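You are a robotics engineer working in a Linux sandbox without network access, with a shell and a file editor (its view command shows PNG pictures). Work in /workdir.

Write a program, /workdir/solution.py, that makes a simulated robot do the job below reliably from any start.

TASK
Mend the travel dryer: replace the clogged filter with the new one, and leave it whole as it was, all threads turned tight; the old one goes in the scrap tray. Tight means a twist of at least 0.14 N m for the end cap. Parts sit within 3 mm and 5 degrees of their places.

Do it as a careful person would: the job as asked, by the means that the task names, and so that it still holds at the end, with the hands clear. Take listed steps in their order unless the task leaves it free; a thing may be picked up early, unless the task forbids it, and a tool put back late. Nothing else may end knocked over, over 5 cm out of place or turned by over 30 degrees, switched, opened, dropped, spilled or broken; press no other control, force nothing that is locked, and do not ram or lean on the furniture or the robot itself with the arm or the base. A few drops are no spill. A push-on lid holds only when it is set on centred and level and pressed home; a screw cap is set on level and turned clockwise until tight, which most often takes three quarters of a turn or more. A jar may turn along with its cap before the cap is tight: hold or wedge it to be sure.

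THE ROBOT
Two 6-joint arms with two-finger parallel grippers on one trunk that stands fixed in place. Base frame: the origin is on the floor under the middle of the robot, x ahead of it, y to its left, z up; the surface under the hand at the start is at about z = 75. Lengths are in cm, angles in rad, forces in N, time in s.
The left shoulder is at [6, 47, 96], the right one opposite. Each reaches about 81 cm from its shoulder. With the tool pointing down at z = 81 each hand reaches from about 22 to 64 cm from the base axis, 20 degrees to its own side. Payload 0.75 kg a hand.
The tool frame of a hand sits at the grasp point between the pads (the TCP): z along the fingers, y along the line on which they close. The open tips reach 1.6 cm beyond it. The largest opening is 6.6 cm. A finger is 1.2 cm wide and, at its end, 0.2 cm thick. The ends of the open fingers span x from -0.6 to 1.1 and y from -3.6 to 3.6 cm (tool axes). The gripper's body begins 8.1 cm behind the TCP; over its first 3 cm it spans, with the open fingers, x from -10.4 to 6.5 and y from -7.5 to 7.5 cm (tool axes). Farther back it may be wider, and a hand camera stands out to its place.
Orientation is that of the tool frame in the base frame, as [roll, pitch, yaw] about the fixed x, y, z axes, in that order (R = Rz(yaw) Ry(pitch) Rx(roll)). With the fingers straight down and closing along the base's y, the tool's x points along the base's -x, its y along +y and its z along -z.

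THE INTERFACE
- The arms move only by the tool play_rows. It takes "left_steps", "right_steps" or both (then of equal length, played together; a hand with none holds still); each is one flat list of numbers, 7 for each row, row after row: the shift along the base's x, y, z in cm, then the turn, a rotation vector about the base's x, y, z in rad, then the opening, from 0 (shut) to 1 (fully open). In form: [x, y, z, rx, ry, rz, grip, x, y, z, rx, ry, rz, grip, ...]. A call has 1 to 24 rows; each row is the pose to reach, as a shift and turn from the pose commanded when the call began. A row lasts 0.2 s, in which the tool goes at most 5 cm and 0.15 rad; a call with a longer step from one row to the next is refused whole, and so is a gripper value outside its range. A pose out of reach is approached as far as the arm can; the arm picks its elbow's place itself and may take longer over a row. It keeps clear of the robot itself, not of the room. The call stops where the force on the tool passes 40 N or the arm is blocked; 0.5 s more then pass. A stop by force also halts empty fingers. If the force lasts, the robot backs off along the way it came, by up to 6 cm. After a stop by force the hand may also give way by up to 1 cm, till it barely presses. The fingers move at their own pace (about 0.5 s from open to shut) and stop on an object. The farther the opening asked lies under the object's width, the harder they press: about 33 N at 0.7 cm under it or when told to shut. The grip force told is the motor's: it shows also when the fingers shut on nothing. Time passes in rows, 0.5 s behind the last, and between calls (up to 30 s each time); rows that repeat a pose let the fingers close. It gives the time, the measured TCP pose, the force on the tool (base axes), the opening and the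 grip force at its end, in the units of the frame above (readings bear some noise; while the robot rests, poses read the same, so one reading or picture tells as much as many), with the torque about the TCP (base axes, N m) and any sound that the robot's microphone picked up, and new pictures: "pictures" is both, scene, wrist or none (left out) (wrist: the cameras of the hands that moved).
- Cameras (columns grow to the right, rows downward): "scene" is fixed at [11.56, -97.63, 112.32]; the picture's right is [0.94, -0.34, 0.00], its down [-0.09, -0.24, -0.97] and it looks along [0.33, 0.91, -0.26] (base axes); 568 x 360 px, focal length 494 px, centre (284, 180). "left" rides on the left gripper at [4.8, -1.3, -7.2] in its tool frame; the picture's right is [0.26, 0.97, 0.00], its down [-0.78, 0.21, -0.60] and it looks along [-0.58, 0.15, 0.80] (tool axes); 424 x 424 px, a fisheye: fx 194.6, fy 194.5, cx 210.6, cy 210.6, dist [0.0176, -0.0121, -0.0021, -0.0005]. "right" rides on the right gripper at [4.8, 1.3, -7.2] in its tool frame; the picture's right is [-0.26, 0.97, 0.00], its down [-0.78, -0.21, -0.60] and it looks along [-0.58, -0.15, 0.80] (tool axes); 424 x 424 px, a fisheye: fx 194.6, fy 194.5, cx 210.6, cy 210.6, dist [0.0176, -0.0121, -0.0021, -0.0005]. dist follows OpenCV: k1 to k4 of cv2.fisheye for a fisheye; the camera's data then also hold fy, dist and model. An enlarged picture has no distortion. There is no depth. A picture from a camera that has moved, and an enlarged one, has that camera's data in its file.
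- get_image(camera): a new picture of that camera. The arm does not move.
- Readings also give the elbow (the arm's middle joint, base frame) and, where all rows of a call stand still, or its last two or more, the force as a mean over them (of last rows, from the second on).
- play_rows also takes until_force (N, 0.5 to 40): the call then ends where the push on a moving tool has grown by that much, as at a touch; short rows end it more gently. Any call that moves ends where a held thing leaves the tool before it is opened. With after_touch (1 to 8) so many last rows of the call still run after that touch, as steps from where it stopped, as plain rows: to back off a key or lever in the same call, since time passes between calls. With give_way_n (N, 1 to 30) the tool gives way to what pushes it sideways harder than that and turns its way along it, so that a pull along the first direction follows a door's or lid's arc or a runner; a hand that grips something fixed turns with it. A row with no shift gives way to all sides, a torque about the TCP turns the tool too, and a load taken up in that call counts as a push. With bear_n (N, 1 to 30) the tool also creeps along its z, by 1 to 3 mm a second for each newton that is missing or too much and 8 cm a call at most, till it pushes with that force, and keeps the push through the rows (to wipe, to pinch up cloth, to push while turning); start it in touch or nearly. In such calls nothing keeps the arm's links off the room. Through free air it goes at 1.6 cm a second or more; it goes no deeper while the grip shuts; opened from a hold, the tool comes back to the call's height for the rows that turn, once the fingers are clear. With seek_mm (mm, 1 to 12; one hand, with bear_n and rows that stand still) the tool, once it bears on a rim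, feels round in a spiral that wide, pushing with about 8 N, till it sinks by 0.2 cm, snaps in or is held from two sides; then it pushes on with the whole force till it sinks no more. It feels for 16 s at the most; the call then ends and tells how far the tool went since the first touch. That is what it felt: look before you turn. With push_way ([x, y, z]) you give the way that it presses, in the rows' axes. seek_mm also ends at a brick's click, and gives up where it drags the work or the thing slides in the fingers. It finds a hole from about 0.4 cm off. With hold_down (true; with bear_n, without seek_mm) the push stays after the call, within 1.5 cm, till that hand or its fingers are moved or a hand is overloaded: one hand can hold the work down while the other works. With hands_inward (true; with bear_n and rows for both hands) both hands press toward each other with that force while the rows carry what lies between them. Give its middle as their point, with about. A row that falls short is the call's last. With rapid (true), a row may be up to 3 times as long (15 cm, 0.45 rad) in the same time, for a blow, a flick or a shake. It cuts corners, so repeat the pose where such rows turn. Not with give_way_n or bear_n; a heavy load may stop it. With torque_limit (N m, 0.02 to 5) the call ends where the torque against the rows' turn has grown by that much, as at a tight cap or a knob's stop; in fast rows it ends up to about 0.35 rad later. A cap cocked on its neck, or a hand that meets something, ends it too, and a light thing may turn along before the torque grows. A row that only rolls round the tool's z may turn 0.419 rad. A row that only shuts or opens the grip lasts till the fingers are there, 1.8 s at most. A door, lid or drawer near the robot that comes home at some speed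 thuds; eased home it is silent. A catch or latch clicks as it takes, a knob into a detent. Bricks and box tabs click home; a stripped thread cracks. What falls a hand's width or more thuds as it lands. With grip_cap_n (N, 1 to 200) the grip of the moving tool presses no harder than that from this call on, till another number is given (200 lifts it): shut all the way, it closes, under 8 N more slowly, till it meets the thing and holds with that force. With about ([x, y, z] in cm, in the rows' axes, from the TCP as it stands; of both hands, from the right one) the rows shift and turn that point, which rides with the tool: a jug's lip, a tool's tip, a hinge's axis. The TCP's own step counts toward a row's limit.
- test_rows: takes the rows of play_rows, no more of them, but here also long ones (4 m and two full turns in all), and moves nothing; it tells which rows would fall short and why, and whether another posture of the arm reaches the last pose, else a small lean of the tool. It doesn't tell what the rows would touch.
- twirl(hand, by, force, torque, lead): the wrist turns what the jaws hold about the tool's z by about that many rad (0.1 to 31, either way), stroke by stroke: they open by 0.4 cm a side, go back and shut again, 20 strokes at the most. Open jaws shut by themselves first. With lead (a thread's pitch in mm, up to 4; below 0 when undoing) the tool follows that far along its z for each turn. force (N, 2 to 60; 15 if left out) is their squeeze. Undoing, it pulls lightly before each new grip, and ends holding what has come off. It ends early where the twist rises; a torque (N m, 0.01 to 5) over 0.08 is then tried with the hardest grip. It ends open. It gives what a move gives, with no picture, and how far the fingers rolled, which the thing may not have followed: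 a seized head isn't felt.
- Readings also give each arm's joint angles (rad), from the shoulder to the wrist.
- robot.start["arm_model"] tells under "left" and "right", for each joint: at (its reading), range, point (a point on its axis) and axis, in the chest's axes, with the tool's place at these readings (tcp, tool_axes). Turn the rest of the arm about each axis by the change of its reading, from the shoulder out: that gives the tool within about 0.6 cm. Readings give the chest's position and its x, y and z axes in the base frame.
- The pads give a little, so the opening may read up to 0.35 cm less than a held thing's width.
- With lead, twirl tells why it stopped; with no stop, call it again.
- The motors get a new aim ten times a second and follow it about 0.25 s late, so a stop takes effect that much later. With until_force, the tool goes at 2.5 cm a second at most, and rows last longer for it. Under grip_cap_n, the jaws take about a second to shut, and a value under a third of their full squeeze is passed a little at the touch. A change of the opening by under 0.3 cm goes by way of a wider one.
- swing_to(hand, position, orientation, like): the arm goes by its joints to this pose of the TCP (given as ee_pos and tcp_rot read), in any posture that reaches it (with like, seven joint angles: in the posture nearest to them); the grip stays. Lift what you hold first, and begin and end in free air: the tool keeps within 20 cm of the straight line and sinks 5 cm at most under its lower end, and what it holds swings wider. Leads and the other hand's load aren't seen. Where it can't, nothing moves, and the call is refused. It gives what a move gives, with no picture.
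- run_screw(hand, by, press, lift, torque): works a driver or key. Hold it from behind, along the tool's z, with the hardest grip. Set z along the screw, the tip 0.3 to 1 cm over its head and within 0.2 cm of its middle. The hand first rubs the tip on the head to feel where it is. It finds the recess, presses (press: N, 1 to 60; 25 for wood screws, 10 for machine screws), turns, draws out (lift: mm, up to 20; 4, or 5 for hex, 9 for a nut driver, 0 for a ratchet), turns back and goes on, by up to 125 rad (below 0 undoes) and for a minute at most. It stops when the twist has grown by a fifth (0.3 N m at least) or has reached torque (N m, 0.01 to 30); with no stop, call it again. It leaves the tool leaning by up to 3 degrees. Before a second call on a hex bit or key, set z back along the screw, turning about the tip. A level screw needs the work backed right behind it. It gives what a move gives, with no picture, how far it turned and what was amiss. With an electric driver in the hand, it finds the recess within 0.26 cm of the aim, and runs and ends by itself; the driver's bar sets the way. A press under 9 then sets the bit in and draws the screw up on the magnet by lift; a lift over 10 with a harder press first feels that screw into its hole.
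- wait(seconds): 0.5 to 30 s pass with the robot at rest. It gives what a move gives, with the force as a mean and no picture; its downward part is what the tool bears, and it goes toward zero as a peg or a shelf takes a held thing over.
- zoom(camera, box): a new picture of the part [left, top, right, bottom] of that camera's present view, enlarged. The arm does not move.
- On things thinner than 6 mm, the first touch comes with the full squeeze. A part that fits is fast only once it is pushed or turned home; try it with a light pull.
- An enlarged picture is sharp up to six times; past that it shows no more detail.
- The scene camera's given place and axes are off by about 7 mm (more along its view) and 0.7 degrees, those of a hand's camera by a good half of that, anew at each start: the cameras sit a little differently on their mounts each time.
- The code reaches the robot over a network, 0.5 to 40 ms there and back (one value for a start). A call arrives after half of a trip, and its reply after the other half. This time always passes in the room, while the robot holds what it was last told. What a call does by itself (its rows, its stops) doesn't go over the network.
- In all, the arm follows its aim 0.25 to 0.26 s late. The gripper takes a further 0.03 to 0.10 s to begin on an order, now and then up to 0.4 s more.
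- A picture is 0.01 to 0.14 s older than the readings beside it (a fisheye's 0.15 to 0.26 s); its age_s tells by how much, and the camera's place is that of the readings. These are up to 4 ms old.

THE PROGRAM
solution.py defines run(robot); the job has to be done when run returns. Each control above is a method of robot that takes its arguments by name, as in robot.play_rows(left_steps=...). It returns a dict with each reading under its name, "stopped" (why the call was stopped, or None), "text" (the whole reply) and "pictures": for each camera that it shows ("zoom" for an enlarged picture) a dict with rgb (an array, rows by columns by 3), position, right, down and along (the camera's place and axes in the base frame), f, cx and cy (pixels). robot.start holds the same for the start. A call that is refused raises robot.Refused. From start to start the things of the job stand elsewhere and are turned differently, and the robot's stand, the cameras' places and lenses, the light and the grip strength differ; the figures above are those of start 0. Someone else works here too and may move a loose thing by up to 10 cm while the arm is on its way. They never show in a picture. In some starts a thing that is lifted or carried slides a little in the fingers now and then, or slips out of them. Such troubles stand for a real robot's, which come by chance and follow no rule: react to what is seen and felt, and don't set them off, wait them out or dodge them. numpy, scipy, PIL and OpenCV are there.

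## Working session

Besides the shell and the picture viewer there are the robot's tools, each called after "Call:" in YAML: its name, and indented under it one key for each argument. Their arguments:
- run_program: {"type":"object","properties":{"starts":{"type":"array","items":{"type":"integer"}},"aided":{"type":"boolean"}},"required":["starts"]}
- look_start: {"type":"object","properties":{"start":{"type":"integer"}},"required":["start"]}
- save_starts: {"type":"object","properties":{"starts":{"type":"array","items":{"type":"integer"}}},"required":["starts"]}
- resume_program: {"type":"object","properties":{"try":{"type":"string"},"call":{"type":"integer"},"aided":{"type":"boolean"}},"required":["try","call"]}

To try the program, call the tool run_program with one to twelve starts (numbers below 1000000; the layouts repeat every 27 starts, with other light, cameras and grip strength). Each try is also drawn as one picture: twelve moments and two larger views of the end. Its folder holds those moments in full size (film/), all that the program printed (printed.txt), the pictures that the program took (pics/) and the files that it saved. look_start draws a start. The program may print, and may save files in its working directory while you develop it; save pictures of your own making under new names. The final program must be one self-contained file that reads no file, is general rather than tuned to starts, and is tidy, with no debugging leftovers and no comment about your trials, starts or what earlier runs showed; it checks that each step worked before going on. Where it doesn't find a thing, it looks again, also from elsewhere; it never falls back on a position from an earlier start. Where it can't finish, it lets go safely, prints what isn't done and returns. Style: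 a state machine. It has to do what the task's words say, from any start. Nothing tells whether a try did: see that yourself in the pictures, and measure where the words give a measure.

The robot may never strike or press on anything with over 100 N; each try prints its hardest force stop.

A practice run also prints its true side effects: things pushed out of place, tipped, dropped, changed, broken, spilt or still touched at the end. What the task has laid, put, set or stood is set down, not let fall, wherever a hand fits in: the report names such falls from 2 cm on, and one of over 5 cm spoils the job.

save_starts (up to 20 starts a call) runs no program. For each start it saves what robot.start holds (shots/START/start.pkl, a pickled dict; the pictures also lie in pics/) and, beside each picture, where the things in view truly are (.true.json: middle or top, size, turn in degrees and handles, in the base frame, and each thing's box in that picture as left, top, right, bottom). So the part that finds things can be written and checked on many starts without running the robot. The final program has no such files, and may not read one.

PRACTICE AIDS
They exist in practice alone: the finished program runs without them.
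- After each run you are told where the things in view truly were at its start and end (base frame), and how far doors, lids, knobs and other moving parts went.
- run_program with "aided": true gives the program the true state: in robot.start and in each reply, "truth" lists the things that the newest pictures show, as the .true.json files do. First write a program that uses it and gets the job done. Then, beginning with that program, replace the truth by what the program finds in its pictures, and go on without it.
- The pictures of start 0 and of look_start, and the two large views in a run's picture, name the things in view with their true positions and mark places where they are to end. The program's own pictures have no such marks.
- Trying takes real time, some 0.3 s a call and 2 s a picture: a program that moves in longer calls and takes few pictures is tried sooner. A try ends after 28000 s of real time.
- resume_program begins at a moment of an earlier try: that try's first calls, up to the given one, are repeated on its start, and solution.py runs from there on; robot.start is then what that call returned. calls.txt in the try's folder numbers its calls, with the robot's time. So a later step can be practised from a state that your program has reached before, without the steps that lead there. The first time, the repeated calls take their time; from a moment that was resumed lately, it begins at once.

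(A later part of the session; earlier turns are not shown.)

```bash
cd /workdir; cat src/a_geom.py src/b_arm.py src/c_vision.py
```

```text
import copy
import math

import cv2
import numpy as np
from scipy.spatial.transform import Rotation

UP = np.array([0.0, 0.0, 1.0])
TOOL_DOWN = np.diag([-1.0, 1.0, -1.0])
LEVEL = np.eye(3)
FULL_OPENING = 6.62
TABLE = 75.0


class Trouble(Exception):
    """A step did not work and cannot be put right."""


def turn(vector):
    return Rotation.from_rotvec(vector).as_matrix()


def turn_vector(matrix):
    return Rotation.from_matrix(matrix).as_rotvec()


def norm(vector):
    return float(np.linalg.norm(vector))


def unit(vectors):
    return vectors / (np.linalg.norm(vectors, axis=-1, keepdims=True) + 1e-12)


def swing(a, b):
    """Rotation vector of the shortest turn from direction a to direction b."""
    across = np.cross(unit(a), unit(b))
    return unit(across) * math.atan2(norm(across), float(unit(a) @ unit(b)))


def degrees_between(a, b):
    return math.degrees(norm(swing(a, b)))


def heading(angle):
    return np.array([math.cos(angle), math.sin(angle), 0.0])


def bearing(vector):
    return math.atan2(vector[1], vector[0])


def at_height(point, height):
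    return np.array([point[0], point[1], height])


def apart(a, b):
    """Distance as seen from above."""
    return norm(np.subtract(a[:2], b[:2]))


def pointing(yaw, lean=0.0):
    """A tool that points down and leans out toward yaw, with its camera behind it."""
    return turn(UP * yaw) @ turn([0, -lean, 0]) @ TOOL_DOWN


def wrap(angle):
    return (angle + math.pi) % (2 * math.pi) - math.pi


class Link:
    """The connection to the robot, with its newest readings."""

    def __init__(self, robot):
        self.robot = robot
        self.readings = dict(robot.start)

    def call(self, control, **arguments):
        try:
            reply = getattr(self.robot, control)(**arguments)
        except self.robot.Refused as refusal:
            raise Trouble(f"the robot refused a call: {refusal}") from refusal
        self.readings.update(reply)
        return reply


class Arm:
    """One arm. Its moves make up for the play that friction gives each joint, and its
    rotation is the read one times a correction that is learnt from upright things."""

    JOINTS = [0, 1, 3, 4, 5, 6]
    PLAY = np.array([3.5, 8.7, 5.2, 0.6, 0.0, 3.7]) * 1e-3
    HAND_LENGTH = 20.0
    WRIST_REACH = 58.0

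    def __init__(self, link, side):
        self.link, self.side = link, side
        model = link.readings["arm_model"][side]
        chest = np.array(link.readings["chest position"])
        chest_axes = np.array(link.readings["chest axes"]).T
        self.zero = np.array(model["at"])[self.JOINTS]
        self.limits = np.array(model["range"])[self.JOINTS]
        self.points = chest + np.array(model["point"])[self.JOINTS] @ chest_axes.T
        self.axes = unit(np.array(model["axis"])[self.JOINTS] @ chest_axes.T)
        self.tcp = chest + chest_axes @ model["tcp"]
        self.tool_axes = turn(turn_vector(chest_axes @ np.array(model["tool_axes"]).T))
        self.shoulder = self.points[1]
        self.correction = LEVEL
        self.grip = 1.0

    def reading(self, name):
        return np.array(self.link.readings[f"{self.side}_{name}"], float)

    @property
    def position(self):
        return self.reading("ee_pos")

    @property
    def rotation(self):
        return self.correction @ Rotation.from_euler("xyz", self.reading("tcp_rot")).as_matrix()

    @property
    def angles(self):
        return self.reading("joint angles")[self.JOINTS]

    @property
    def opening(self):
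        return float(self.reading("gripper_width"))

    def forward(self, angles):
        """Position, rotation and Jacobian of the tool at these joint angles."""
        rotation, shift, axes, points = LEVEL, np.zeros(3), [], []
        for axis, point, joint in zip(self.axes, self.points, turn(self.axes * (angles - self.zero)[:, None])):
            axes.append(rotation @ axis)
            points.append(rotation @ point + shift)
            shift = shift + rotation @ (point - joint @ point)
            rotation = rotation @ joint
        position = rotation @ self.tcp + shift
        jacobian = np.vstack([np.cross(axes, position - points).T, self.correction @ np.transpose(axes)])
        return position, self.correction @ rotation @ self.tool_axes, jacobian

    def inverse(self, position, rotation, angles, rounds=4):
        weight = np.array([0.03, 0.03, 0.03, 1, 1, 1])
        for _ in range(rounds):
            here, turned, jacobian = self.forward(angles)
            error = np.r_[position - here, turn_vector(rotation @ turned.T)] * weight
            jacobian = jacobian * weight[:, None]
            step = np.linalg.solve(jacobian.T @ jacobian + 1e-4 * np.eye(6), jacobian.T @ error)
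            angles = angles + step / max(1.0, abs(step).max() / 0.4)
        return angles

    def posture(self, position, rotation, wrist=(0.0, 1.2)):
        """Joint angles for a pose, sought from these two wrist angles; None if out of reach."""
        if self.stretch(position, rotation) > self.WRIST_REACH + 1.0:
            return None
        swivel = bearing(position - self.shoulder) - bearing(self.tcp - self.shoulder)
        seed = np.array([self.zero[0] + swivel * self.axes[0, 2], 0.4, 1.6, *wrist, 0.0])
        turned = self.forward(seed)[1]
        seed[5] = turn_vector(rotation @ turned.T) @ self.forward(seed)[2][3:, 5]
        angles = self.inverse(position, rotation, seed, 25)
        angles[[3, 5]] = wrap(angles[[3, 5]])
        allowed = (angles > self.limits[:, 0] + 0.08).all() and (angles < self.limits[:, 1] - 0.08).all()
        return angles if allowed and norm(self.forward(angles)[0] - position) < 0.2 else None

    def stretch(self, position, rotation):
        return norm(position - self.HAND_LENGTH * rotation[:, 2] - self.shoulder)

    def strain(self, position, rotation):
        """Zero at an easy pose; it grows out of reach, and where the wrist is so straight that it must whirl."""
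        angles = self.posture(position, rotation)
        beyond = max(0.0, self.stretch(position, rotation) - self.WRIST_REACH)
        return beyond + (1.5 if angles is None else 5 * max(0.0, 0.45 - abs(angles[4])))

    def eased(self, position, rotation):
        """The rotation, leaning outward as far as the arm needs to reach the position."""
        step = turn(0.04 * unit(np.cross(position - self.shoulder, UP)))
        for _ in range(20):
            if self.stretch(position, rotation) > self.WRIST_REACH:
                rotation = step @ rotation
        return rotation

    def play(self, rows, **options):
        flat = [float(value) for row in rows for value in (*row[:3], *(row[3:] @ self.correction), self.grip)]
        return self.link.call("play_rows", **{self.side + "_steps": flat}, **options)

    def stand(self, count, **options):
        return self.play(np.zeros((count, 6)), **options)

    def glide(self, position, rotation, pace=3.0, spin_pace=0.1, settle=3, **options):
        """One straight move; it ends with each joint in the middle of its play."""
        start, turned = self.position, self.rotation
        shift, spin = position - start, turn_vector(rotation @ turned.T)
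        count = min(20, max(1, math.ceil(norm(shift) / pace), math.ceil(norm(spin) / spin_pace)))
        share = min(1.0, 3.8 * count / (norm(shift) + 1e-9), 1.1 * spin_pace * count / (norm(spin) + 1e-9))
        angles, slack, rows = self.inverse(start, turned, self.angles), np.zeros(6), []

        def row(part, lead):
            return np.r_[shift * part + lead[:3], turn_vector(turn(lead[3:]) @ turn(spin * part))]

        for part in np.arange(1, count + 1) * share / count:
            ahead = self.inverse(start + shift * part, turn(spin * part) @ turned, angles, 3)
            slack = np.clip(slack + (ahead - angles) * self.PLAY / 1e-3, -self.PLAY, self.PLAY)
            angles = ahead
            rows.append(row(part, self.forward(ahead)[2] @ slack))
        return self.play(rows + [rows[-1]] * settle + [row(share, np.zeros(6))], **options)

    def off(self, position, rotation):
        """How far the tool is from a pose, in cm; a degree counts as a millimetre."""
        return max(norm(position - self.position), 0.1 * math.degrees(norm(turn_vector(rotation @ self.rotation.T))))

    def move(self, position, rotation=None, within=0.5, pace=3.0, tries=4):
        """Moves straight to a pose through free air."""
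        rotation = self.rotation if rotation is None else rotation
        for _ in range(tries):
            if self.off(position, rotation) < within:
                break
            if self.glide(position, rotation, pace, settle=3 if within < 1 else 1)["stopped"]:
                break
        if self.off(position, rotation) > within + 1.2:
            raise Trouble(f"the {self.side} hand did not get to {np.round(position)}")

    def roll_to(self, angle):
        """Rolls the tool about its own axis till the last joint stands at this angle."""
        axis, way = self.forward(self.angles)[2][3:, 5], angle - self.angles[5]
        count = math.ceil(abs(way) / 0.38)
        if count:
            self.play([np.r_[0, 0, 0, axis * way * part / count] for part in range(1, count + 1)])

    def swing_to(self, position, rotation, angles):
        """Goes to a pose by the joints, into the posture that these angles give."""
        orientation = Rotation.from_matrix(self.correction.T @ rotation).as_euler("xyz")
        self.link.call("swing_to", hand=self.side, position=position.tolist(), orientation=orientation.tolist(),
                       like=np.insert(angles, 2, 0.0).tolist())

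    def set_opening(self, opening, **options):
        self.grip = float(np.clip(opening / FULL_OPENING, 0, 1))
        return self.stand(3, **options)


class Picture:
    """A picture with its lens and the camera's place and axes in a chosen frame."""

    def __init__(self, data, place=None, axes=None):
        self.data = data
        self.place = np.array(data["position"]) if place is None else place
        self.axes = np.column_stack([data["right"], data["down"], data["along"]]) if axes is None else axes
        self.rgb = np.asarray(data["rgb"], np.float32)
        self.grey = cv2.GaussianBlur(self.rgb.mean(2), (0, 0), 0.8)
        self.focal = np.array([data["f"], data.get("fy", data["f"])])
        self.middle = np.array([data["cx"], data["cy"]]) - 0.5
        self.fisheye = data.get("model") == "fisheye"

    def tinted(self, colour):
        """The same view, bright where it is teal or red and dark elsewhere."""
        red, green, blue = np.moveaxis(cv2.GaussianBlur(self.rgb, (0, 0), 0.8), 2, 0)
        cool = np.maximum(green, blue)
        tint = (np.minimum(green, blue) - red) / (cool + 8) if colour == "teal" else (red - cool) / (red + 8)
        picture = copy.copy(self)
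        picture.grey = (40 + 200 * np.clip(tint, 0, 1)).astype(np.float32)
        return picture

    def bend(self, angle):
        return angle * np.polyval([*self.data["dist"][::-1], 1.0], angle * angle)

    def project(self, points):
        local = (points - self.place) @ self.axes
        if self.fisheye:
            radial = np.hypot(local[..., 0], local[..., 1]) + 1e-9
            scale = self.bend(np.minimum(np.arctan2(radial, local[..., 2]), 1.5)) / radial
        else:
            scale = 1 / np.maximum(local[..., 2], 1e-3)
        return local[..., :2] * scale[..., None] * self.focal + self.middle

    def rays(self, pixels):
        flat = (np.asarray(pixels, float) - self.middle) / self.focal
        if self.fisheye:
            radial = np.linalg.norm(flat, axis=-1, keepdims=True) + 1e-9
            table = np.linspace(0, 1.4, 300)
            flat = flat / radial * np.tan(np.interp(radial, self.bend(table), table))
        return unit(np.concatenate([flat, np.ones_like(flat[..., :1])], -1)) @ self.axes.T

    def shows(self, pixels, margin=3):
        size = np.array(self.grey.shape[::-1])
        inside = ((pixels >= margin) & (pixels < size - 1 - margin)).all(-1)
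        if self.fisheye:
            inside &= np.linalg.norm(pixels - self.middle, axis=-1) < size[0] / 2 - margin
        return inside

    def sample(self, pixels, layer=None):
        layer = self.grey if layer is None else layer
        grid = np.ascontiguousarray(pixels, np.float32).reshape(-1, pixels.shape[-2], 2)
        values = cv2.remap(layer, grid, None, cv2.INTER_LINEAR, borderMode=cv2.BORDER_REPLICATE)
        return values.reshape(pixels.shape[:-1] + layer.shape[2:])


class Edges:
    """Points on a thing's edges: their direction, their outer side, and whether that side
    is brighter (+1), darker (-1) or either (0)."""

    def __init__(self, points, along, outward, sign, group=0):
        self.points, self.along, self.outward = np.broadcast_arrays(points, along, outward)
        self.sign = np.broadcast_to(sign, len(self.points))
        self.group = np.broadcast_to(group, len(self.points))

    def fields(self):
        return self.points, self.along, self.outward, self.sign, self.group

    @staticmethod
    def joined(parts):
        return Edges(*(np.concatenate(field) for field in zip(*(part.fields() for part in parts))))

    def only(self, keep):
        return Edges(*(field[keep] for field in self.fields()))

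    def placed(self, position, rotation):
        return Edges(position + self.points @ rotation.T, self.along @ rotation.T,
                     self.outward @ rotation.T, self.sign, self.group)

    def seen_in(self, picture):
        """Their pixels, and there the unit normals that point to the outer side."""
        pixels = picture.project(self.points)
        along = unit(picture.project(self.points + 0.01 * self.along) - pixels)
        normals = np.column_stack([along[:, 1], -along[:, 0]])
        outward = picture.project(self.points + 0.01 * self.outward) - pixels
        return pixels, normals * np.where((normals * outward).sum(1) < 0, -1, 1)[:, None]


def contrast(outer, inner, sign):
    step = (outer - inner) / (outer + inner + 30.0)
    return np.where(sign == 0, np.abs(step), step * sign)


def best_shifts(picture, edges, shifts, spacing, count):
    """A few distinct shifts, out of many, that lay the edges best on those in the picture."""
    edges = edges.only(slice(None, None, max(1, len(edges.sign) // 130)))
    pixels, normals = edges.seen_in(picture)
    width = max(1.0, spacing * picture.focal[0] / norm(edges.points.mean(0) - picture.place))
    layer = cv2.GaussianBlur(picture.grey, (0, 0), 0.45 * width)
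    scores = []
    for batch in np.array_split(shifts, 1 + len(shifts) // 2000):
        moved = picture.project(edges.points + batch[:, None])
        steps = contrast(picture.sample(moved + 0.8 * width * normals, layer),
                         picture.sample(moved - 0.8 * width * normals, layer), edges.sign)
        scores.append((np.tanh(steps / 0.05) * picture.shows(moved)).mean(1))
    scores, sight = np.concatenate(scores), unit(edges.points.mean(0) - picture.place)
    for _ in range(count):
        best = shifts[scores.argmax()]
        yield best
        way = shifts - best
        scores[np.linalg.norm(way - 0.8 * np.outer(way @ sight, sight), axis=1) < 1.2 * spacing] = -1


def find_steps(picture, pixels, normals, sign, reach):
    """Along each normal: the distance to the clearest edge within reach, and its contrast."""
    span = np.arange(-reach - 1.5, reach + 1.51, 0.5)
    profile = picture.sample(pixels[:, None] + span[:, None] * normals[:, None])
    slope = profile[:, 4:] - profile[:, :-4]
    slope = np.where(sign[:, None] == 0, np.abs(slope), slope * sign[:, None])
    span, rows = span[2:-2], np.arange(len(pixels))
    peak = (slope[:, 1:-1] >= slope[:, :-2]) & (slope[:, 1:-1] > slope[:, 2:])
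    merit = np.where(peak, slope[:, 1:-1] * (1 - 0.5 * (span[1:-1] / reach) ** 2), 0)
    best = merit.argmax(1) + 1
    before, top, after = (slope[rows, best + k] for k in (-1, 0, 1))
    offset = span[best] + 0.25 * np.clip((before - after) / np.minimum(before - 2 * top + after, -1e-6), -2, 2)
    strength = np.where(merit.max(1) > 0, top / (2 * profile[rows, best + 2] + 30.0), 0)
    return offset, strength * picture.shows(pixels)


class Fit:
    """A pose fitted to a picture's edges, with the share of them that agree."""

    def __init__(self, position, rotation, share=0.0, shares=(), merit=0.0):
        self.position, self.rotation = position, rotation
        self.share, self.shares, self.merit = share, dict(shares), merit

    @property
    def axis(self):
        return self.rotation[:, 2]

    @property
    def lean(self):
        return degrees_between(self.axis, UP)


def fit_edges(picture, edges_at, start, turned, shift, reach, trust):
    """Refines a pose, beginning at a shift from it. edges_at(position, rotation) gives the edges in
    sight; trust is how far the pose may be off: three lengths and three angles about its own axes."""
    position, rotation = start + shift, turned
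    scale = picture.focal[0] / norm(position - picture.place)
    prior = 1 / np.asarray(trust, float) ** 2
    for shrink in (1, 0.8, 0.6, 0.4, 0.3, 0, 0):
        span = max(2.0, round(reach * scale * shrink))
        edges = edges_at(position, rotation)
        if len(edges.sign) < 12:
            return Fit(position, rotation)
        pixels, normals = edges.seen_in(picture)
        offset, strength = find_steps(picture, pixels, normals, edges.sign, span)
        arms = edges.points - position
        motions = [*turned.T[:, None], *(np.cross(axis, arms) for axis in turned.T)]
        jacobian = np.column_stack([((picture.project(edges.points + 1e-3 * motion) - pixels) * normals).sum(1)
                                    for motion in motions]) / 1e-3
        drift = np.r_[(position - start) @ turned, turn_vector(rotation @ turned.T) @ turned]
        step = np.zeros(6)
        for softness in (0.6, 0.3, 0.2, 0.2):
            miss = offset - jacobian @ step
            weight = np.clip(strength / 0.06, 0, 1) ** 2 / (1 + (miss / (softness * span)) ** 2) ** 2 / 0.5 ** 2
            hessian = jacobian.T @ (jacobian * weight[:, None]) + np.diag(prior)
            step = np.linalg.solve(hessian, jacobian.T @ (weight * offset) - prior * drift)
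        position, rotation = position + turned @ step[:3], turn(turned @ step[3:]) @ rotation
    miss = offset - jacobian @ step
    agree = (np.abs(miss) < 0.9) & (strength > 0.015)
    shares = {int(group): float(agree[edges.group == group].mean()) for group in np.unique(edges.group)}
    merit = np.mean(np.tanh(strength / 0.06) / (1 + (miss / 0.7) ** 2))
    return Fit(position, rotation, float(agree.mean()), shares, float(merit))


def shift_grid(picture, position, across, deep, spacing):
    """Shifts that fill a cylinder about the line of sight."""
    sight = turn(swing(UP, position - picture.place))
    ticks = np.arange(-math.ceil(across / spacing), math.ceil(across / spacing) + 1) * spacing
    depths = np.arange(-math.ceil(deep / spacing / 3), math.ceil(deep / spacing / 3) + 1) * spacing * 3
    grid = np.stack(np.meshgrid(ticks, ticks, depths), -1).reshape(-1, 3)
    return grid[np.hypot(grid[:, 0], grid[:, 1]) <= across + spacing / 2] @ sight.T


def rim(radius, depth, sign, group=0, count=72):
    """A circle about a round part's axis, so far under its top."""
    angles = (np.arange(count) + 0.37) * 2 * math.pi / count
    outward = np.column_stack([np.cos(angles), np.sin(angles), np.zeros(count)])
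    return Edges(radius * outward - depth * UP, np.cross(UP, outward), outward, sign, group)


def hull_seen(picture, corners):
    """A frame that looks at a convex body, and the corners on its outline in their order."""
    sight = turn(swing(UP, corners.mean(0) - picture.place))
    local = (corners - picture.place) @ sight
    flat = (local[:, :2] / np.maximum(local[:, 2:], 0.2)).astype(np.float32)
    order = cv2.convexHull(flat, returnPoints=False)[:, 0]
    return sight, corners[order], flat[order]


def outline(picture, corners, sign, group=0, count=90):
    """Edges spread evenly along the outline of the convex body with these corners."""
    _, first, flat = hull_seen(picture, corners)
    sides = np.roll(first, -1, 0) - first
    ends = np.r_[0, np.cumsum(np.linalg.norm(np.roll(flat, -1, 0) - flat, axis=1))]
    way = np.interp((np.arange(count) + 0.5) / count * ends[-1], ends, np.arange(len(ends)))
    side = way.astype(int)
    points = first[side] + sides[side] * (way - side)[:, None]
    return Edges(points, unit(sides[side]), unit(points - corners.mean(0)), sign, group)


def overlaps(picture, points, corners, margin=0.004):
    """Which points appear within the outline of the convex body with these corners."""
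    sight, _, flat = hull_seen(picture, corners)
    local = (points - picture.place) @ sight
    sides = unit(np.roll(flat, -1, 0) - flat)
    to = (local[:, :2] / np.maximum(local[:, 2:], 1e-3))[:, None] - flat
    return (sides[:, 0] * to[..., 1] - sides[:, 1] * to[..., 0] > -margin).all(1)


def turned_shape(profile, count=60):
    """Corners of a round body with these radii at these depths under its top."""
    return np.vstack([rim(radius, depth, 0, count=count).points for radius, depth in profile])


def level_grid(middle, extent, per_cm):
    ticks = np.arange(-round(extent * per_cm), round(extent * per_cm) + 1) / per_cm
    return np.stack(np.meshgrid(ticks + middle[0], ticks + middle[1], [middle[2]]), -1)[:, :, 0]


def find_circles(picture, middle, extent, radius, count=4):
    """Middles of the clearest level circles of this radius near a point, with their clearness."""
    per_cm = min(12.0, 0.8 * picture.focal[0] / (picture.place[2] - middle[2]))
    grid = level_grid(middle, extent + radius + 0.5, per_cm)
    pixels = picture.project(grid)
    blur = max(0.1, 0.4 * picture.focal[0] / norm(middle - picture.place) / per_cm)
    flat = np.log(picture.sample(pixels, cv2.GaussianBlur(picture.grey, (0, 0), blur)) + 15)
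    slope = (cv2.Sobel(flat, -1, 1, 0) + 1j * cv2.Sobel(flat, -1, 0, 1)) * picture.shows(pixels) / 8
    grain = slope ** 2 / (np.abs(slope) ** 2 + 0.012 ** 2)
    ticks = np.arange(-int(1.2 * radius * per_cm) - 2, int(1.2 * radius * per_cm) + 3)
    spokes = ticks[None, :] + 1j * ticks[:, None] + 1e-6
    scores = []
    for size in (0.94, 1.0, 1.06):
        ring = np.exp(-0.5 * ((np.abs(spokes) - size * radius * per_cm) / 0.7) ** 2)
        kernel = ring / ring.sum() * (spokes / np.abs(spokes)) ** 2
        scores.append(sum(cv2.filter2D(np.float32(part(grain)), -1, np.float32(part(kernel)),
                                       borderType=cv2.BORDER_CONSTANT) for part in (np.real, np.imag)))
    score = np.max(scores, 0) * (np.linalg.norm(grid - middle, axis=-1) <= extent)
    found = []
    for _ in range(count):
        best = np.unravel_index(score.argmax(), score.shape)
        found.append((grid[best], float(score[best])))
        score[np.linalg.norm(grid - grid[best], axis=-1) < 0.6 * radius] = -1
    return found
```

```bash
cd /workdir; cat src/d_things.py src/e_eye.py src/f_hand.py
```

```text
def facing(picture, edges, least):
    """The edges whose outer side is turned toward the camera."""
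    return edges.only((unit(picture.place - edges.points) * edges.outward).sum(1) > least)


def uncovered(picture, edges, *bodies):
    for corners in bodies:
        edges = edges.only(~overlaps(picture, edges.points, corners))
    return edges


class Thing:
    """Something to be seen. Its corners and edges are given about its own origin and axes.
    It counts as seen where the share `sure` of its edges is found. Edges that a first fit
    has missed are sought again within each of its `reaches`."""

    sure = 0.5
    reaches = ()
    colour = None
    corners = None

    def corners_at(self, position, rotation=LEVEL):
        return position + self.corners @ rotation.T

    def edges(self, picture, position, rotation):
        raise NotImplementedError


class Part(Thing):
    """A round part, with its origin in the middle of its top.

    seat: how far its top lies over the dryer's neck when it is in place.
    entry: how far its foot is over the neck where its close fit begins.
    bite: how far the fingertips reach down its side.
    aim: how well the fingers must be centred on it.  circle: the radius of its clearest rim.
    """

    aim, entry, sure = 0.2, 0.0, 0.6

    def __init__(self, name, radius, height, chamfer, seat, bite):
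        self.name, self.radius, self.circle, self.height = name, radius, radius - chamfer / 2, height
        self.seat, self.bite = seat, bite
        self.corners = turned_shape([(radius - chamfer, 0), (radius, chamfer), (radius, height)])


class Filter(Part):
    """A pleated drum between two discs; the foot of one that stands in the neck is hidden."""

    TOP = turned_shape([(1.98, 0), (2.1, 0.12), (2.1, 0.4)])

    def __init__(self, name, steps=(0.12, 2.6, 2.88)):
        super().__init__(name, 2.1, 3.0, 0.12, seat=1.6, bite=1.25)
        self.steps = Edges.joined([rim(2.1, depth, 0, 2 + group, 96) for group, depth in enumerate(steps)])

    def edges(self, picture, position, rotation):
        return Edges.joined([outline(picture, position + self.TOP @ rotation.T, 0),
                             facing(picture, rim(1.98, 0, 0, 1, 30).placed(position, rotation), -0.3),
                             facing(picture, self.steps.placed(position, rotation), 0.05)])


class Cage(Part):
    entry = 1.6

    def __init__(self):
        super().__init__("mesh cage", 2.4, 1.9, 0.1, seat=1.9, bite=1.45)

    def edges(self, picture, position, rotation):
        return Edges.joined([outline(picture, self.corners_at(position, rotation), 0),
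                             facing(picture, rim(2.3, 0, 0, 1).placed(position, rotation), -0.3),
                             facing(picture, rim(2.4, 0.11, 0, 2).placed(position, rotation), 0.05)])


class Cap(Part):
    aim = 0.13
    SLOTS = Edges.joined([rim(radius + side * 0.105, 0, side, count=60)
                          for radius in (0.814, 1.267, 1.72, 2.174) for side in (-1, 1)])

    def __init__(self):
        super().__init__("end cap", 2.95, 3.4, 0.25, seat=2.4, bite=2.4)

    def edges(self, picture, position, rotation):
        return self.SLOTS.placed(position, rotation)


class Ring(Thing):
    """A plain circle, with the sign of its edge."""

    seat, sure = 0.0, 0.6

    def __init__(self, name, circle, sign):
        self.name, self.circle, self.sign = name, circle, sign
        self.corners = turned_shape([(circle + 0.83, 0)])

    def edges(self, picture, position, rotation):
        return rim(self.circle, 0, self.sign).placed(position, rotation)


class Collar(Thing):
    """The line under the neck at which the teal body begins."""

    name, colour = "dryer's neck", "teal"
    corners = turned_shape([(3.2, 0), (3.2, 4)], 24)

    def __init__(self, count):
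        self.count = count

    def edges(self, picture, position, rotation):
        arc = facing(picture, rim(3.03, 1.4, 1, 2, self.count).placed(position, rotation), 0.03)
        return Edges(arc.points, arc.along, -rotation[:, 2], arc.sign, arc.group)


def handle_shape(depth):
    angles = np.linspace(0, 2 * math.pi, 32, endpoint=False)
    section = np.column_stack([np.cos(angles), np.sin(angles)])
    section /= (np.abs(section) ** 2.6).sum(1, keepdims=True) ** (1 / 2.6)
    return np.vstack([np.column_stack([np.full(32, out), section * size - [0, depth]])
                      for out, size in ((2.6, [1.46, 1.9]), (13.1, [1.53, 1.86]), (13.6, [1.03, 1.36]))])


class Dryer(Thing):
    """The teal body, with its origin on top of the neck and its x along the handle."""

    name, colour, height, sure = "dryer", "teal", 16.8, 0.45
    reaches = (2.5, 1.5, 0.6)
    HANDLE_DEPTH = 4.75
    HANDLE = handle_shape(HANDLE_DEPTH)
    BARREL = turned_shape([(2.97, 1.45), (3.1, 3.0), (3.1, 6.5), (2.8, 9.0), (2.5, 11.8)], 40)
    TOP = turned_shape([(2.95, -2.4), (3.0, 1.45)], 24)
    corners = np.vstack([HANDLE, BARREL])

    def edges(self, picture, position, rotation):
        handle, barrel, top = (position + body @ rotation.T for body in (self.HANDLE, self.BARREL, self.TOP))
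        return Edges.joined([uncovered(picture, outline(picture, handle, -1, 0, 70), barrel, top),
                             uncovered(picture, outline(picture, barrel, -1, 1, 70), handle, top),
                             uncovered(picture, Collar(40).edges(picture, position, rotation), handle)])

    def guesses(self, picture, count=3):
        """The places and turns that lay its body best on what is teal in the picture."""
        teal = cv2.GaussianBlur(np.float32(picture.tinted("teal").grey > 85), (0, 0), 1.5)
        places = level_grid([34, 5, TABLE + self.height], 32, 1.0).reshape(-1, 3)
        places = places[(places[:, 0] > 15) & (places[:, 0] < 52)]
        toward = unit((picture.place - places) * [1, 1, 0])

        def teal_at(*points):
            pixels = picture.project(np.stack(points, 1))
            return (picture.sample(pixels, teal) * picture.shows(pixels)).sum(1)

        barrel = teal_at(*(places + 2.2 * toward - depth * UP for depth in (3, 6, 9))) - 2 * teal_at(places)
        places, barrel = places[barrel > -0.5], barrel[barrel > -0.5]
        yaws = np.radians(np.arange(0, 360, 8))
        inside = np.array([[out, 0, -self.HANDLE_DEPTH] for out in (4.3, 8.5, 10, 11.5, 12.7)])
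        outside = np.array([[out, side, -self.HANDLE_DEPTH]
                            for out, side in ((9, 3.2), (9, -3.2), (12, 3.2), (12, -3.2), (15.5, 0))])
        scores = np.column_stack([barrel + teal_at(*(places + point for point in inside @ turn(UP * yaw).T))
                                  - teal_at(*(places + point for point in outside @ turn(UP * yaw).T)) for yaw in yaws])
        for _ in range(count):
            place, yaw = np.unravel_index(scores.argmax(), scores.shape)
            if scores[place, yaw] > 3.5:
                yield places[place], yaws[yaw]
            scores[np.linalg.norm(places - places[place], axis=1) < 4] = 0


class Tray(Thing):
    """The red tray, with its origin in the middle of its floor and its x along its length."""

    name, colour, height = "scrap tray", "red", 0.4
    corners = np.vstack([rim(1.2, depth, 0, count=24).points + [x * (5.3 - inset), y * (3.8 - inset), 0]
                         for x in (-1, 1) for y in (-1, 1) for depth, inset in ((-2.4, 0), (0.4, 0.4))])

    def edges(self, picture, position, rotation):
        return outline(picture, self.corners_at(position, rotation), -1)

    def guesses(self, picture):
        """The poses of red patches of its size."""
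        grid = level_grid([35, -18, TABLE + 1.8], 32, 4)
        pixels = picture.project(grid)
        red = (picture.sample(pixels, picture.tinted("red").grey) > 110) & picture.shows(pixels) & (grid[..., 0] < 62)
        count, labels = cv2.connectedComponents(np.uint8(red))
        for label in range(1, count):
            middle, (length, width), angle = cv2.minAreaRect(np.float32(grid[labels == label][:, :2]))
            if 70 < length * width < 260:
                yield at_height(middle, TABLE + self.height), turn(UP * math.radians(angle + 90 * (width > length)))


CAP, CAGE, OLD_FILTER, NEW_FILTER = Cap(), Cage(), Filter("clogged filter"), Filter("new filter")
SEATED_FILTER = Filter("filter in the neck", steps=(0.12,))
BORE, COLLAR, DRYER, TRAY = Ring("empty neck", 2.17, 1), Collar(180), Dryer(), Tray()


def measure(picture, thing, position, rotation, across, trust, covers=(), deep=None):
    """Fits a thing that lies within `across` of a pose, and within `deep` along the line of
    sight; `covers` are bodies that may hide it."""
    picture = picture.tinted(thing.colour) if thing.colour else picture

    def edges_at(position, rotation):
        edges = uncovered(picture, thing.edges(picture, position, rotation), *covers)
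        return edges.only(picture.shows(picture.project(edges.points)))

    spacing = max(0.06, across / 9)
    edges, best = edges_at(position, rotation), Fit(position, rotation)
    if len(edges.sign) < 12:
        return best
    shifts = shift_grid(picture, position, across, across if deep is None else deep, spacing)
    for tried, shift in enumerate(best_shifts(picture, edges, shifts, spacing, 16)):
        fit = fit_edges(picture, edges_at, position, rotation, shift, max(0.15, 1.5 * spacing), trust)
        best = max(best, fit, key=lambda fit: fit.merit)
        if tried >= 3 and best.share > 0.75:
            break
    for reach in thing.reaches:
        fit = fit_edges(picture, edges_at, best.position, best.rotation, np.zeros(3), reach, trust)
        best = max(best, fit, key=lambda fit: fit.merit)
    return best


def finger_edges(opening):
    """The straight edges of both fingers' outlines, in the tool frame."""
    lines = (([-2.347, 0.576, -4.0], [-0.273, 0.002, 1.779], 16, [0, -1, 0]),
             ([-0.19, 0.002, 1.782], [0.42, 0.005, 1.806], 6, [0, -1, 0]),
             ([0.784, 0.366, 1.4], [1.312, 1.481, -1.2], 14, [0, 1, 1]))
    parts = []
    for side in (1, -1):
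        for first, last, count, outward in lines:
            first, last, mirror = np.array(first), np.array(last), np.array([1, side, 1])
            points = first + (last - first) * np.linspace(0.05, 0.95, count)[:, None] + [0, opening / 2, 0]
            parts.append(Edges(points * mirror, unit(last - first) * mirror, outward * mirror, 1, len(parts)))
    return Edges.joined(parts)


def finger_shapes(opening):
    """Corners of both fingers, in the tool frame."""
    sections = ((1.8, -0.3, 0.45, 0.0, 0.25), (1.4, -0.45, 0.8, 0.0, 0.4), (-4.0, -2.4, 1.8, 0.0, 2.7))
    corners = np.array([[x, y + opening / 2, z]
                        for z, *xs, inner, outer in sections for x in xs for y in (inner, outer)])
    return [corners, corners * [1, -1, 1]]


class Eye:
    """A hand's camera. Its pictures are placed in the base frame by the arm's readings."""

    def __init__(self, link, arm):
        self.link, self.arm = link, arm
        self.lens = Picture(link.robot.start["pictures"][arm.side])
        self.place = (self.lens.place - arm.position) @ arm.rotation
        self.axes = turn(turn_vector(arm.rotation.T @ self.lens.axes))

    def placed(self, data):
        rotation = self.arm.rotation
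        return Picture(data, self.arm.position + rotation @ self.place, rotation @ self.axes)

    def look(self):
        return self.placed(self.link.call("get_image", camera=self.arm.side)["pictures"][self.arm.side])

    def look_at(self, points, margin=8):
        """The most detailed picture that holds these points."""
        pixels = self.placed(self.lens.data).project(np.asarray(points))
        low, high = pixels.min(0), pixels.max(0)
        half = min(140, max(36, (high - low).max() / 2 + margin))
        middle = np.clip((low + high) / 2, half, np.array(self.lens.grey.shape[::-1]) - half)
        box = [int(value) for value in (*(middle - half), *(middle + half))]
        data = self.link.call("zoom", camera=self.arm.side, box=box)["pictures"]["zoom"]
        return self.placed(data) if data["f"] > self.lens.focal[0] else self.look()

    def calibrate(self):
        """Corrects the camera's place on the hand by where the fingers appear."""
        position, rotation = self.arm.position, self.arm.rotation
        fingers = finger_edges(self.arm.opening)
        edges = fingers.placed(position, rotation)
        picture = self.look_at(edges.points, 22)
        shift, = best_shifts(picture, edges, shift_grid(picture, position, 1.0, 1.8, 0.1), 0.1, 1)
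        fit = fit_edges(picture, fingers.placed, position, rotation, shift, 0.15, [0.5] * 3 + [0.006] * 3)
        if fit.share < 0.8 or min(fit.shares.values()) < 0.4:
            return False
        self.place = (picture.place - fit.position) @ fit.rotation
        self.axes = fit.rotation.T @ picture.axes
        return True


class Hand(Arm):
    """An arm with its camera and the part that it holds. The two arms' readings disagree by a
    centimetre or more, so each hand keeps its own idea of where the dryer's neck is."""

    SQUEEZE = 32
    BALLS = np.array([[0, 3.6, 0.9, 0.8], [-0.3, 4.2, -1.8, 1.5], [-0.5, 4.8, -5.3, 2.2], [0, 5.3, -9.8, 2.3],
                      [0, 1.8, -9.8, 2.5], [-8.2, 0.8, -10.2, 2.2], [-4.5, 0, -11.5, 2.0], [4.8, 1.3, -8.2, 1.7],
                      [0, 0, -14.5, 3.0], [0, 0, -19.0, 3.5]])
    BALLS = np.vstack([BALLS, BALLS * [1, -1, 1, 1]])

    def __init__(self, link, side):
        super().__init__(link, side)
        self.eye = Eye(link, self)
        self.outward = np.array([0.0, math.copysign(1.0, self.shoulder[1]), 0.0])
        self.rest_position = np.array([30.0, 0.0, 107.0]) + 32 * self.outward
        self.load, self.load_position, self.load_rotation = None, None, None
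        self.neck = None

    def play(self, rows, **options):
        reply = super().play(rows, **options)
        if self.load and self.opening < 2 * self.load.radius - 1.0:
            part, self.load = self.load, None
            raise Trouble(f"the {part.name} slipped out of the {self.side} hand")
        return reply

    def balls(self, position, rotation):
        """Middles and radii of balls that fill the hand and its load at this pose."""
        balls = self.BALLS
        if self.load:
            middle = self.load_position - self.load_rotation[:, 2] * self.load.height / 2
            balls = np.vstack([balls, [*middle, self.load.radius]])
        return position + balls[:, :3] @ rotation.T, balls[:, 3]

    def load_pose(self):
        return self.position + self.rotation @ self.load_position, self.rotation @ self.load_rotation

    def load_foot(self):
        top, rotation = self.load_pose()
        return top - self.load.height * rotation[:, 2]

    def covers(self):
        """The bodies that stand in the camera's way."""
        bodies = [self.position + corners @ self.rotation.T for corners in finger_shapes(self.opening)]
        return bodies + [self.load.corners_at(*self.load_pose())] if self.load else bodies

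    @property
    def camera(self):
        return self.position + self.rotation @ self.eye.place

    def picture_of(self, corners, across):
        return self.eye.look_at(corners, 4 + across * self.eye.lens.focal[0] / norm(corners.mean(0) - self.camera))

    def see(self, thing, position, across=0.6, tilt=0.04, deep=None, rotation=LEVEL):
        """The pose of a round thing that stands about where it is expected; None if it doesn't."""
        picture = self.picture_of(thing.corners_at(position, rotation), across)
        fit = measure(picture, thing, position, rotation, across, (1, 1, 1, tilt, tilt, 1e-4), self.covers(), deep)
        return fit if fit.share > thing.sure else None

    def see_dryer(self, neck, yaw, across):
        """The pose of the dryer near this one; None if it isn't there."""
        picture, fits = self.picture_of(DRYER.corners_at(neck, turn(UP * yaw)), across), []
        for by in (0, -0.15, 0.15, -0.33, 0.33):
            fit = measure(picture, DRYER, neck + 5 * (heading(yaw) - heading(yaw + by)), turn(UP * (yaw + by)),
                          across, (1.5, 1.5, 1.5, 0.05, 0.05, 0.15), self.covers())
            handle, barrel, collar = (fit.shares.get(group, 0) for group in range(3))
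            if fit.share > DRYER.sure and handle > 0.4 and barrel + collar > 0.6:
                fits.append(fit)
            if len(fits) >= 2:
                break
        return max(fits, key=lambda fit: fit.merit, default=None)

    def see_askew(self, thing, middle, deep):
        """The pose of a round thing that leans: its rim alone first tells which way."""
        ring = Ring("rim", thing.circle, 0)
        picture, trust = self.picture_of(ring.corners_at(middle), 1.0), (1, 1, 1, 0.15, 0.15, 1e-4)
        fit = max((measure(picture, ring, middle, turn(0.3 * heading(way)), 1.0, trust, self.covers(), deep)
                   for way in np.radians(np.arange(0, 360, 45))), key=lambda fit: fit.merit)
        fit = fit.share > 0.7 and fit.lean > 6 and self.see(thing, fit.position, 0.3, 0.08, 0.6, fit.rotation)
        return fit if fit and fit.share > 0.75 else None

    def see_circle(self, thing, middle, askew=False):
        """Looks closely whether a circle at a thing's level is that thing, standing upright or,
        if that is allowed, askew; returns its pose if so."""
        deep = 0.5 + 0.05 * norm(middle - self.camera)
        fit = self.see(thing, middle, 0.45, 0.08, deep)
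        if askew and not (fit and fit.share > 0.75):
            fit = self.see_askew(thing, middle + 0.6 * UP, deep) or fit
        return fit if fit and fit.lean < (30 if askew else 12) and abs(fit.position[2] - middle[2]) < deep else None

    def find(self, thing, position, extent, picture=None, askew=False):
        """The pose of a round thing within `extent` of a point; None if it isn't there."""
        for middle, clearness in find_circles(picture or self.eye.look(), position, extent, thing.circle, 3):
            fit = clearness > 0.25 and self.see_circle(thing, middle, askew)
            if fit:
                return fit
        return None

    def level_by(self, fit, gain=1.0):
        """Corrects the hand's rotation by a thing that is upright, and returns the thing's position."""
        change = turn(gain * swing(fit.axis, UP))
        self.correction = change @ self.correction
        return self.position + change @ (fit.position - self.position)

    def upright(self):
        """The nearest rotation with the fingers straight down."""
        return turn(swing(-self.rotation[:, 2], UP)) @ self.rotation

    @staticmethod
    def grip_position(part, top, rotation):
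        """Where the TCP goes for the fingertips to reach down the part's sides by its bite.
        Leaning fingers stay higher and reach past its middle."""
        ahead = rotation[:, 2] * [1, 1, 0]
        return top + ahead - (part.bite - 0.7 * norm(ahead)) * UP - 1.75 * rotation[:, 2]

    def close_in(self, part, top, rotation):
        """Lowers the open fingers round a part, looking again at each step; returns its top."""
        for height in (part.bite + 0.9, 0.0):
            for _ in range(3):
                aim = self.grip_position(part, top, rotation) + height * UP
                self.move(aim, rotation, 0.12, pace=0.5 if height == 0 else 1.5, tries=1)
                fit = self.see(part, top)
                if not fit:
                    raise Trouble(f"the {part.name} is not under the {self.side} hand")
                top = self.level_by(fit, 0.6 if height else 0.0)
                miss = self.grip_position(part, top, rotation) + height * UP - self.position
                if norm(miss[:2]) < part.aim + 0.03 * height and abs(miss[2]) < (0.7 if height else 0.2):
                    break
        return top

    def clasp(self, part, top, rotation=LEVEL):
        """Shuts the fingers on a part and notes how it lies in them."""
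        self.set_opening(0, grip_cap_n=self.SQUEEZE)
        if abs(self.opening - 2 * part.radius + 0.17) > 0.3:
            raise Trouble(f"the {self.side} hand did not get hold of the {part.name}")
        self.load = part
        self.load_position = (top - self.position) @ self.rotation * [1, 0, 1]
        self.load_rotation = self.rotation.T @ rotation

    def check_load(self, picture=None, showing=None):
        """Looks how the part lies in the fingers now: it may have slid or tipped between them."""
        part, (position, rotation), fits = showing or self.load, self.load_pose(), []
        picture = picture or self.picture_of(part.corners_at(position, rotation), 1.2)
        for slide, tip, across in ((0, 0, 0.5), (0.6, 0, 1.4), (0.4, 0.25, 1.2), (0.4, -0.25, 1.2)):
            fits.append(measure(picture, part, position - slide * UP, turn(tip * self.rotation[:, 1]) @ rotation,
                                across, (1, 1, 1, 0.15, 0.15, 1e-4), self.covers()[:2]))
            if fits[-1].share > 0.75:
                break
        fit = max(fits, key=lambda fit: fit.merit)
        if fit.share < part.sure:
            return False
        self.load_position = (fit.position - self.position) @ self.rotation
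        self.load_rotation = self.rotation.T @ fit.rotation
        return True

    def load_is_home(self):
        """Whether the load is down in its place on the dryer."""
        top = self.load_pose()[0]
        return apart(top, self.neck) < 1.0 and top[2] - self.neck[2] < self.load.seat + 0.85

    def pose_for_load(self, foot, rotation):
        """The tool's pose, near this rotation, at which its load stands upright on a point."""
        rotation = turn(swing(rotation @ self.load_rotation[:, 2], UP)) @ rotation
        return foot + self.load.height * UP - rotation @ self.load_position, rotation

    def bear_down(self, force, rows=10):
        return self.stand(rows, bear_n=force, push_way=[0, 0, -1])

    def let_go(self):
        """Opens the fingers and lifts them clear of what they held."""
        part, self.load = self.load, None
        self.set_opening(2 * part.radius + 1.8)
        self.glide(self.position + (part.bite + 1.2) * UP, self.rotation, pace=0.8)
        self.grip = 1.0
```

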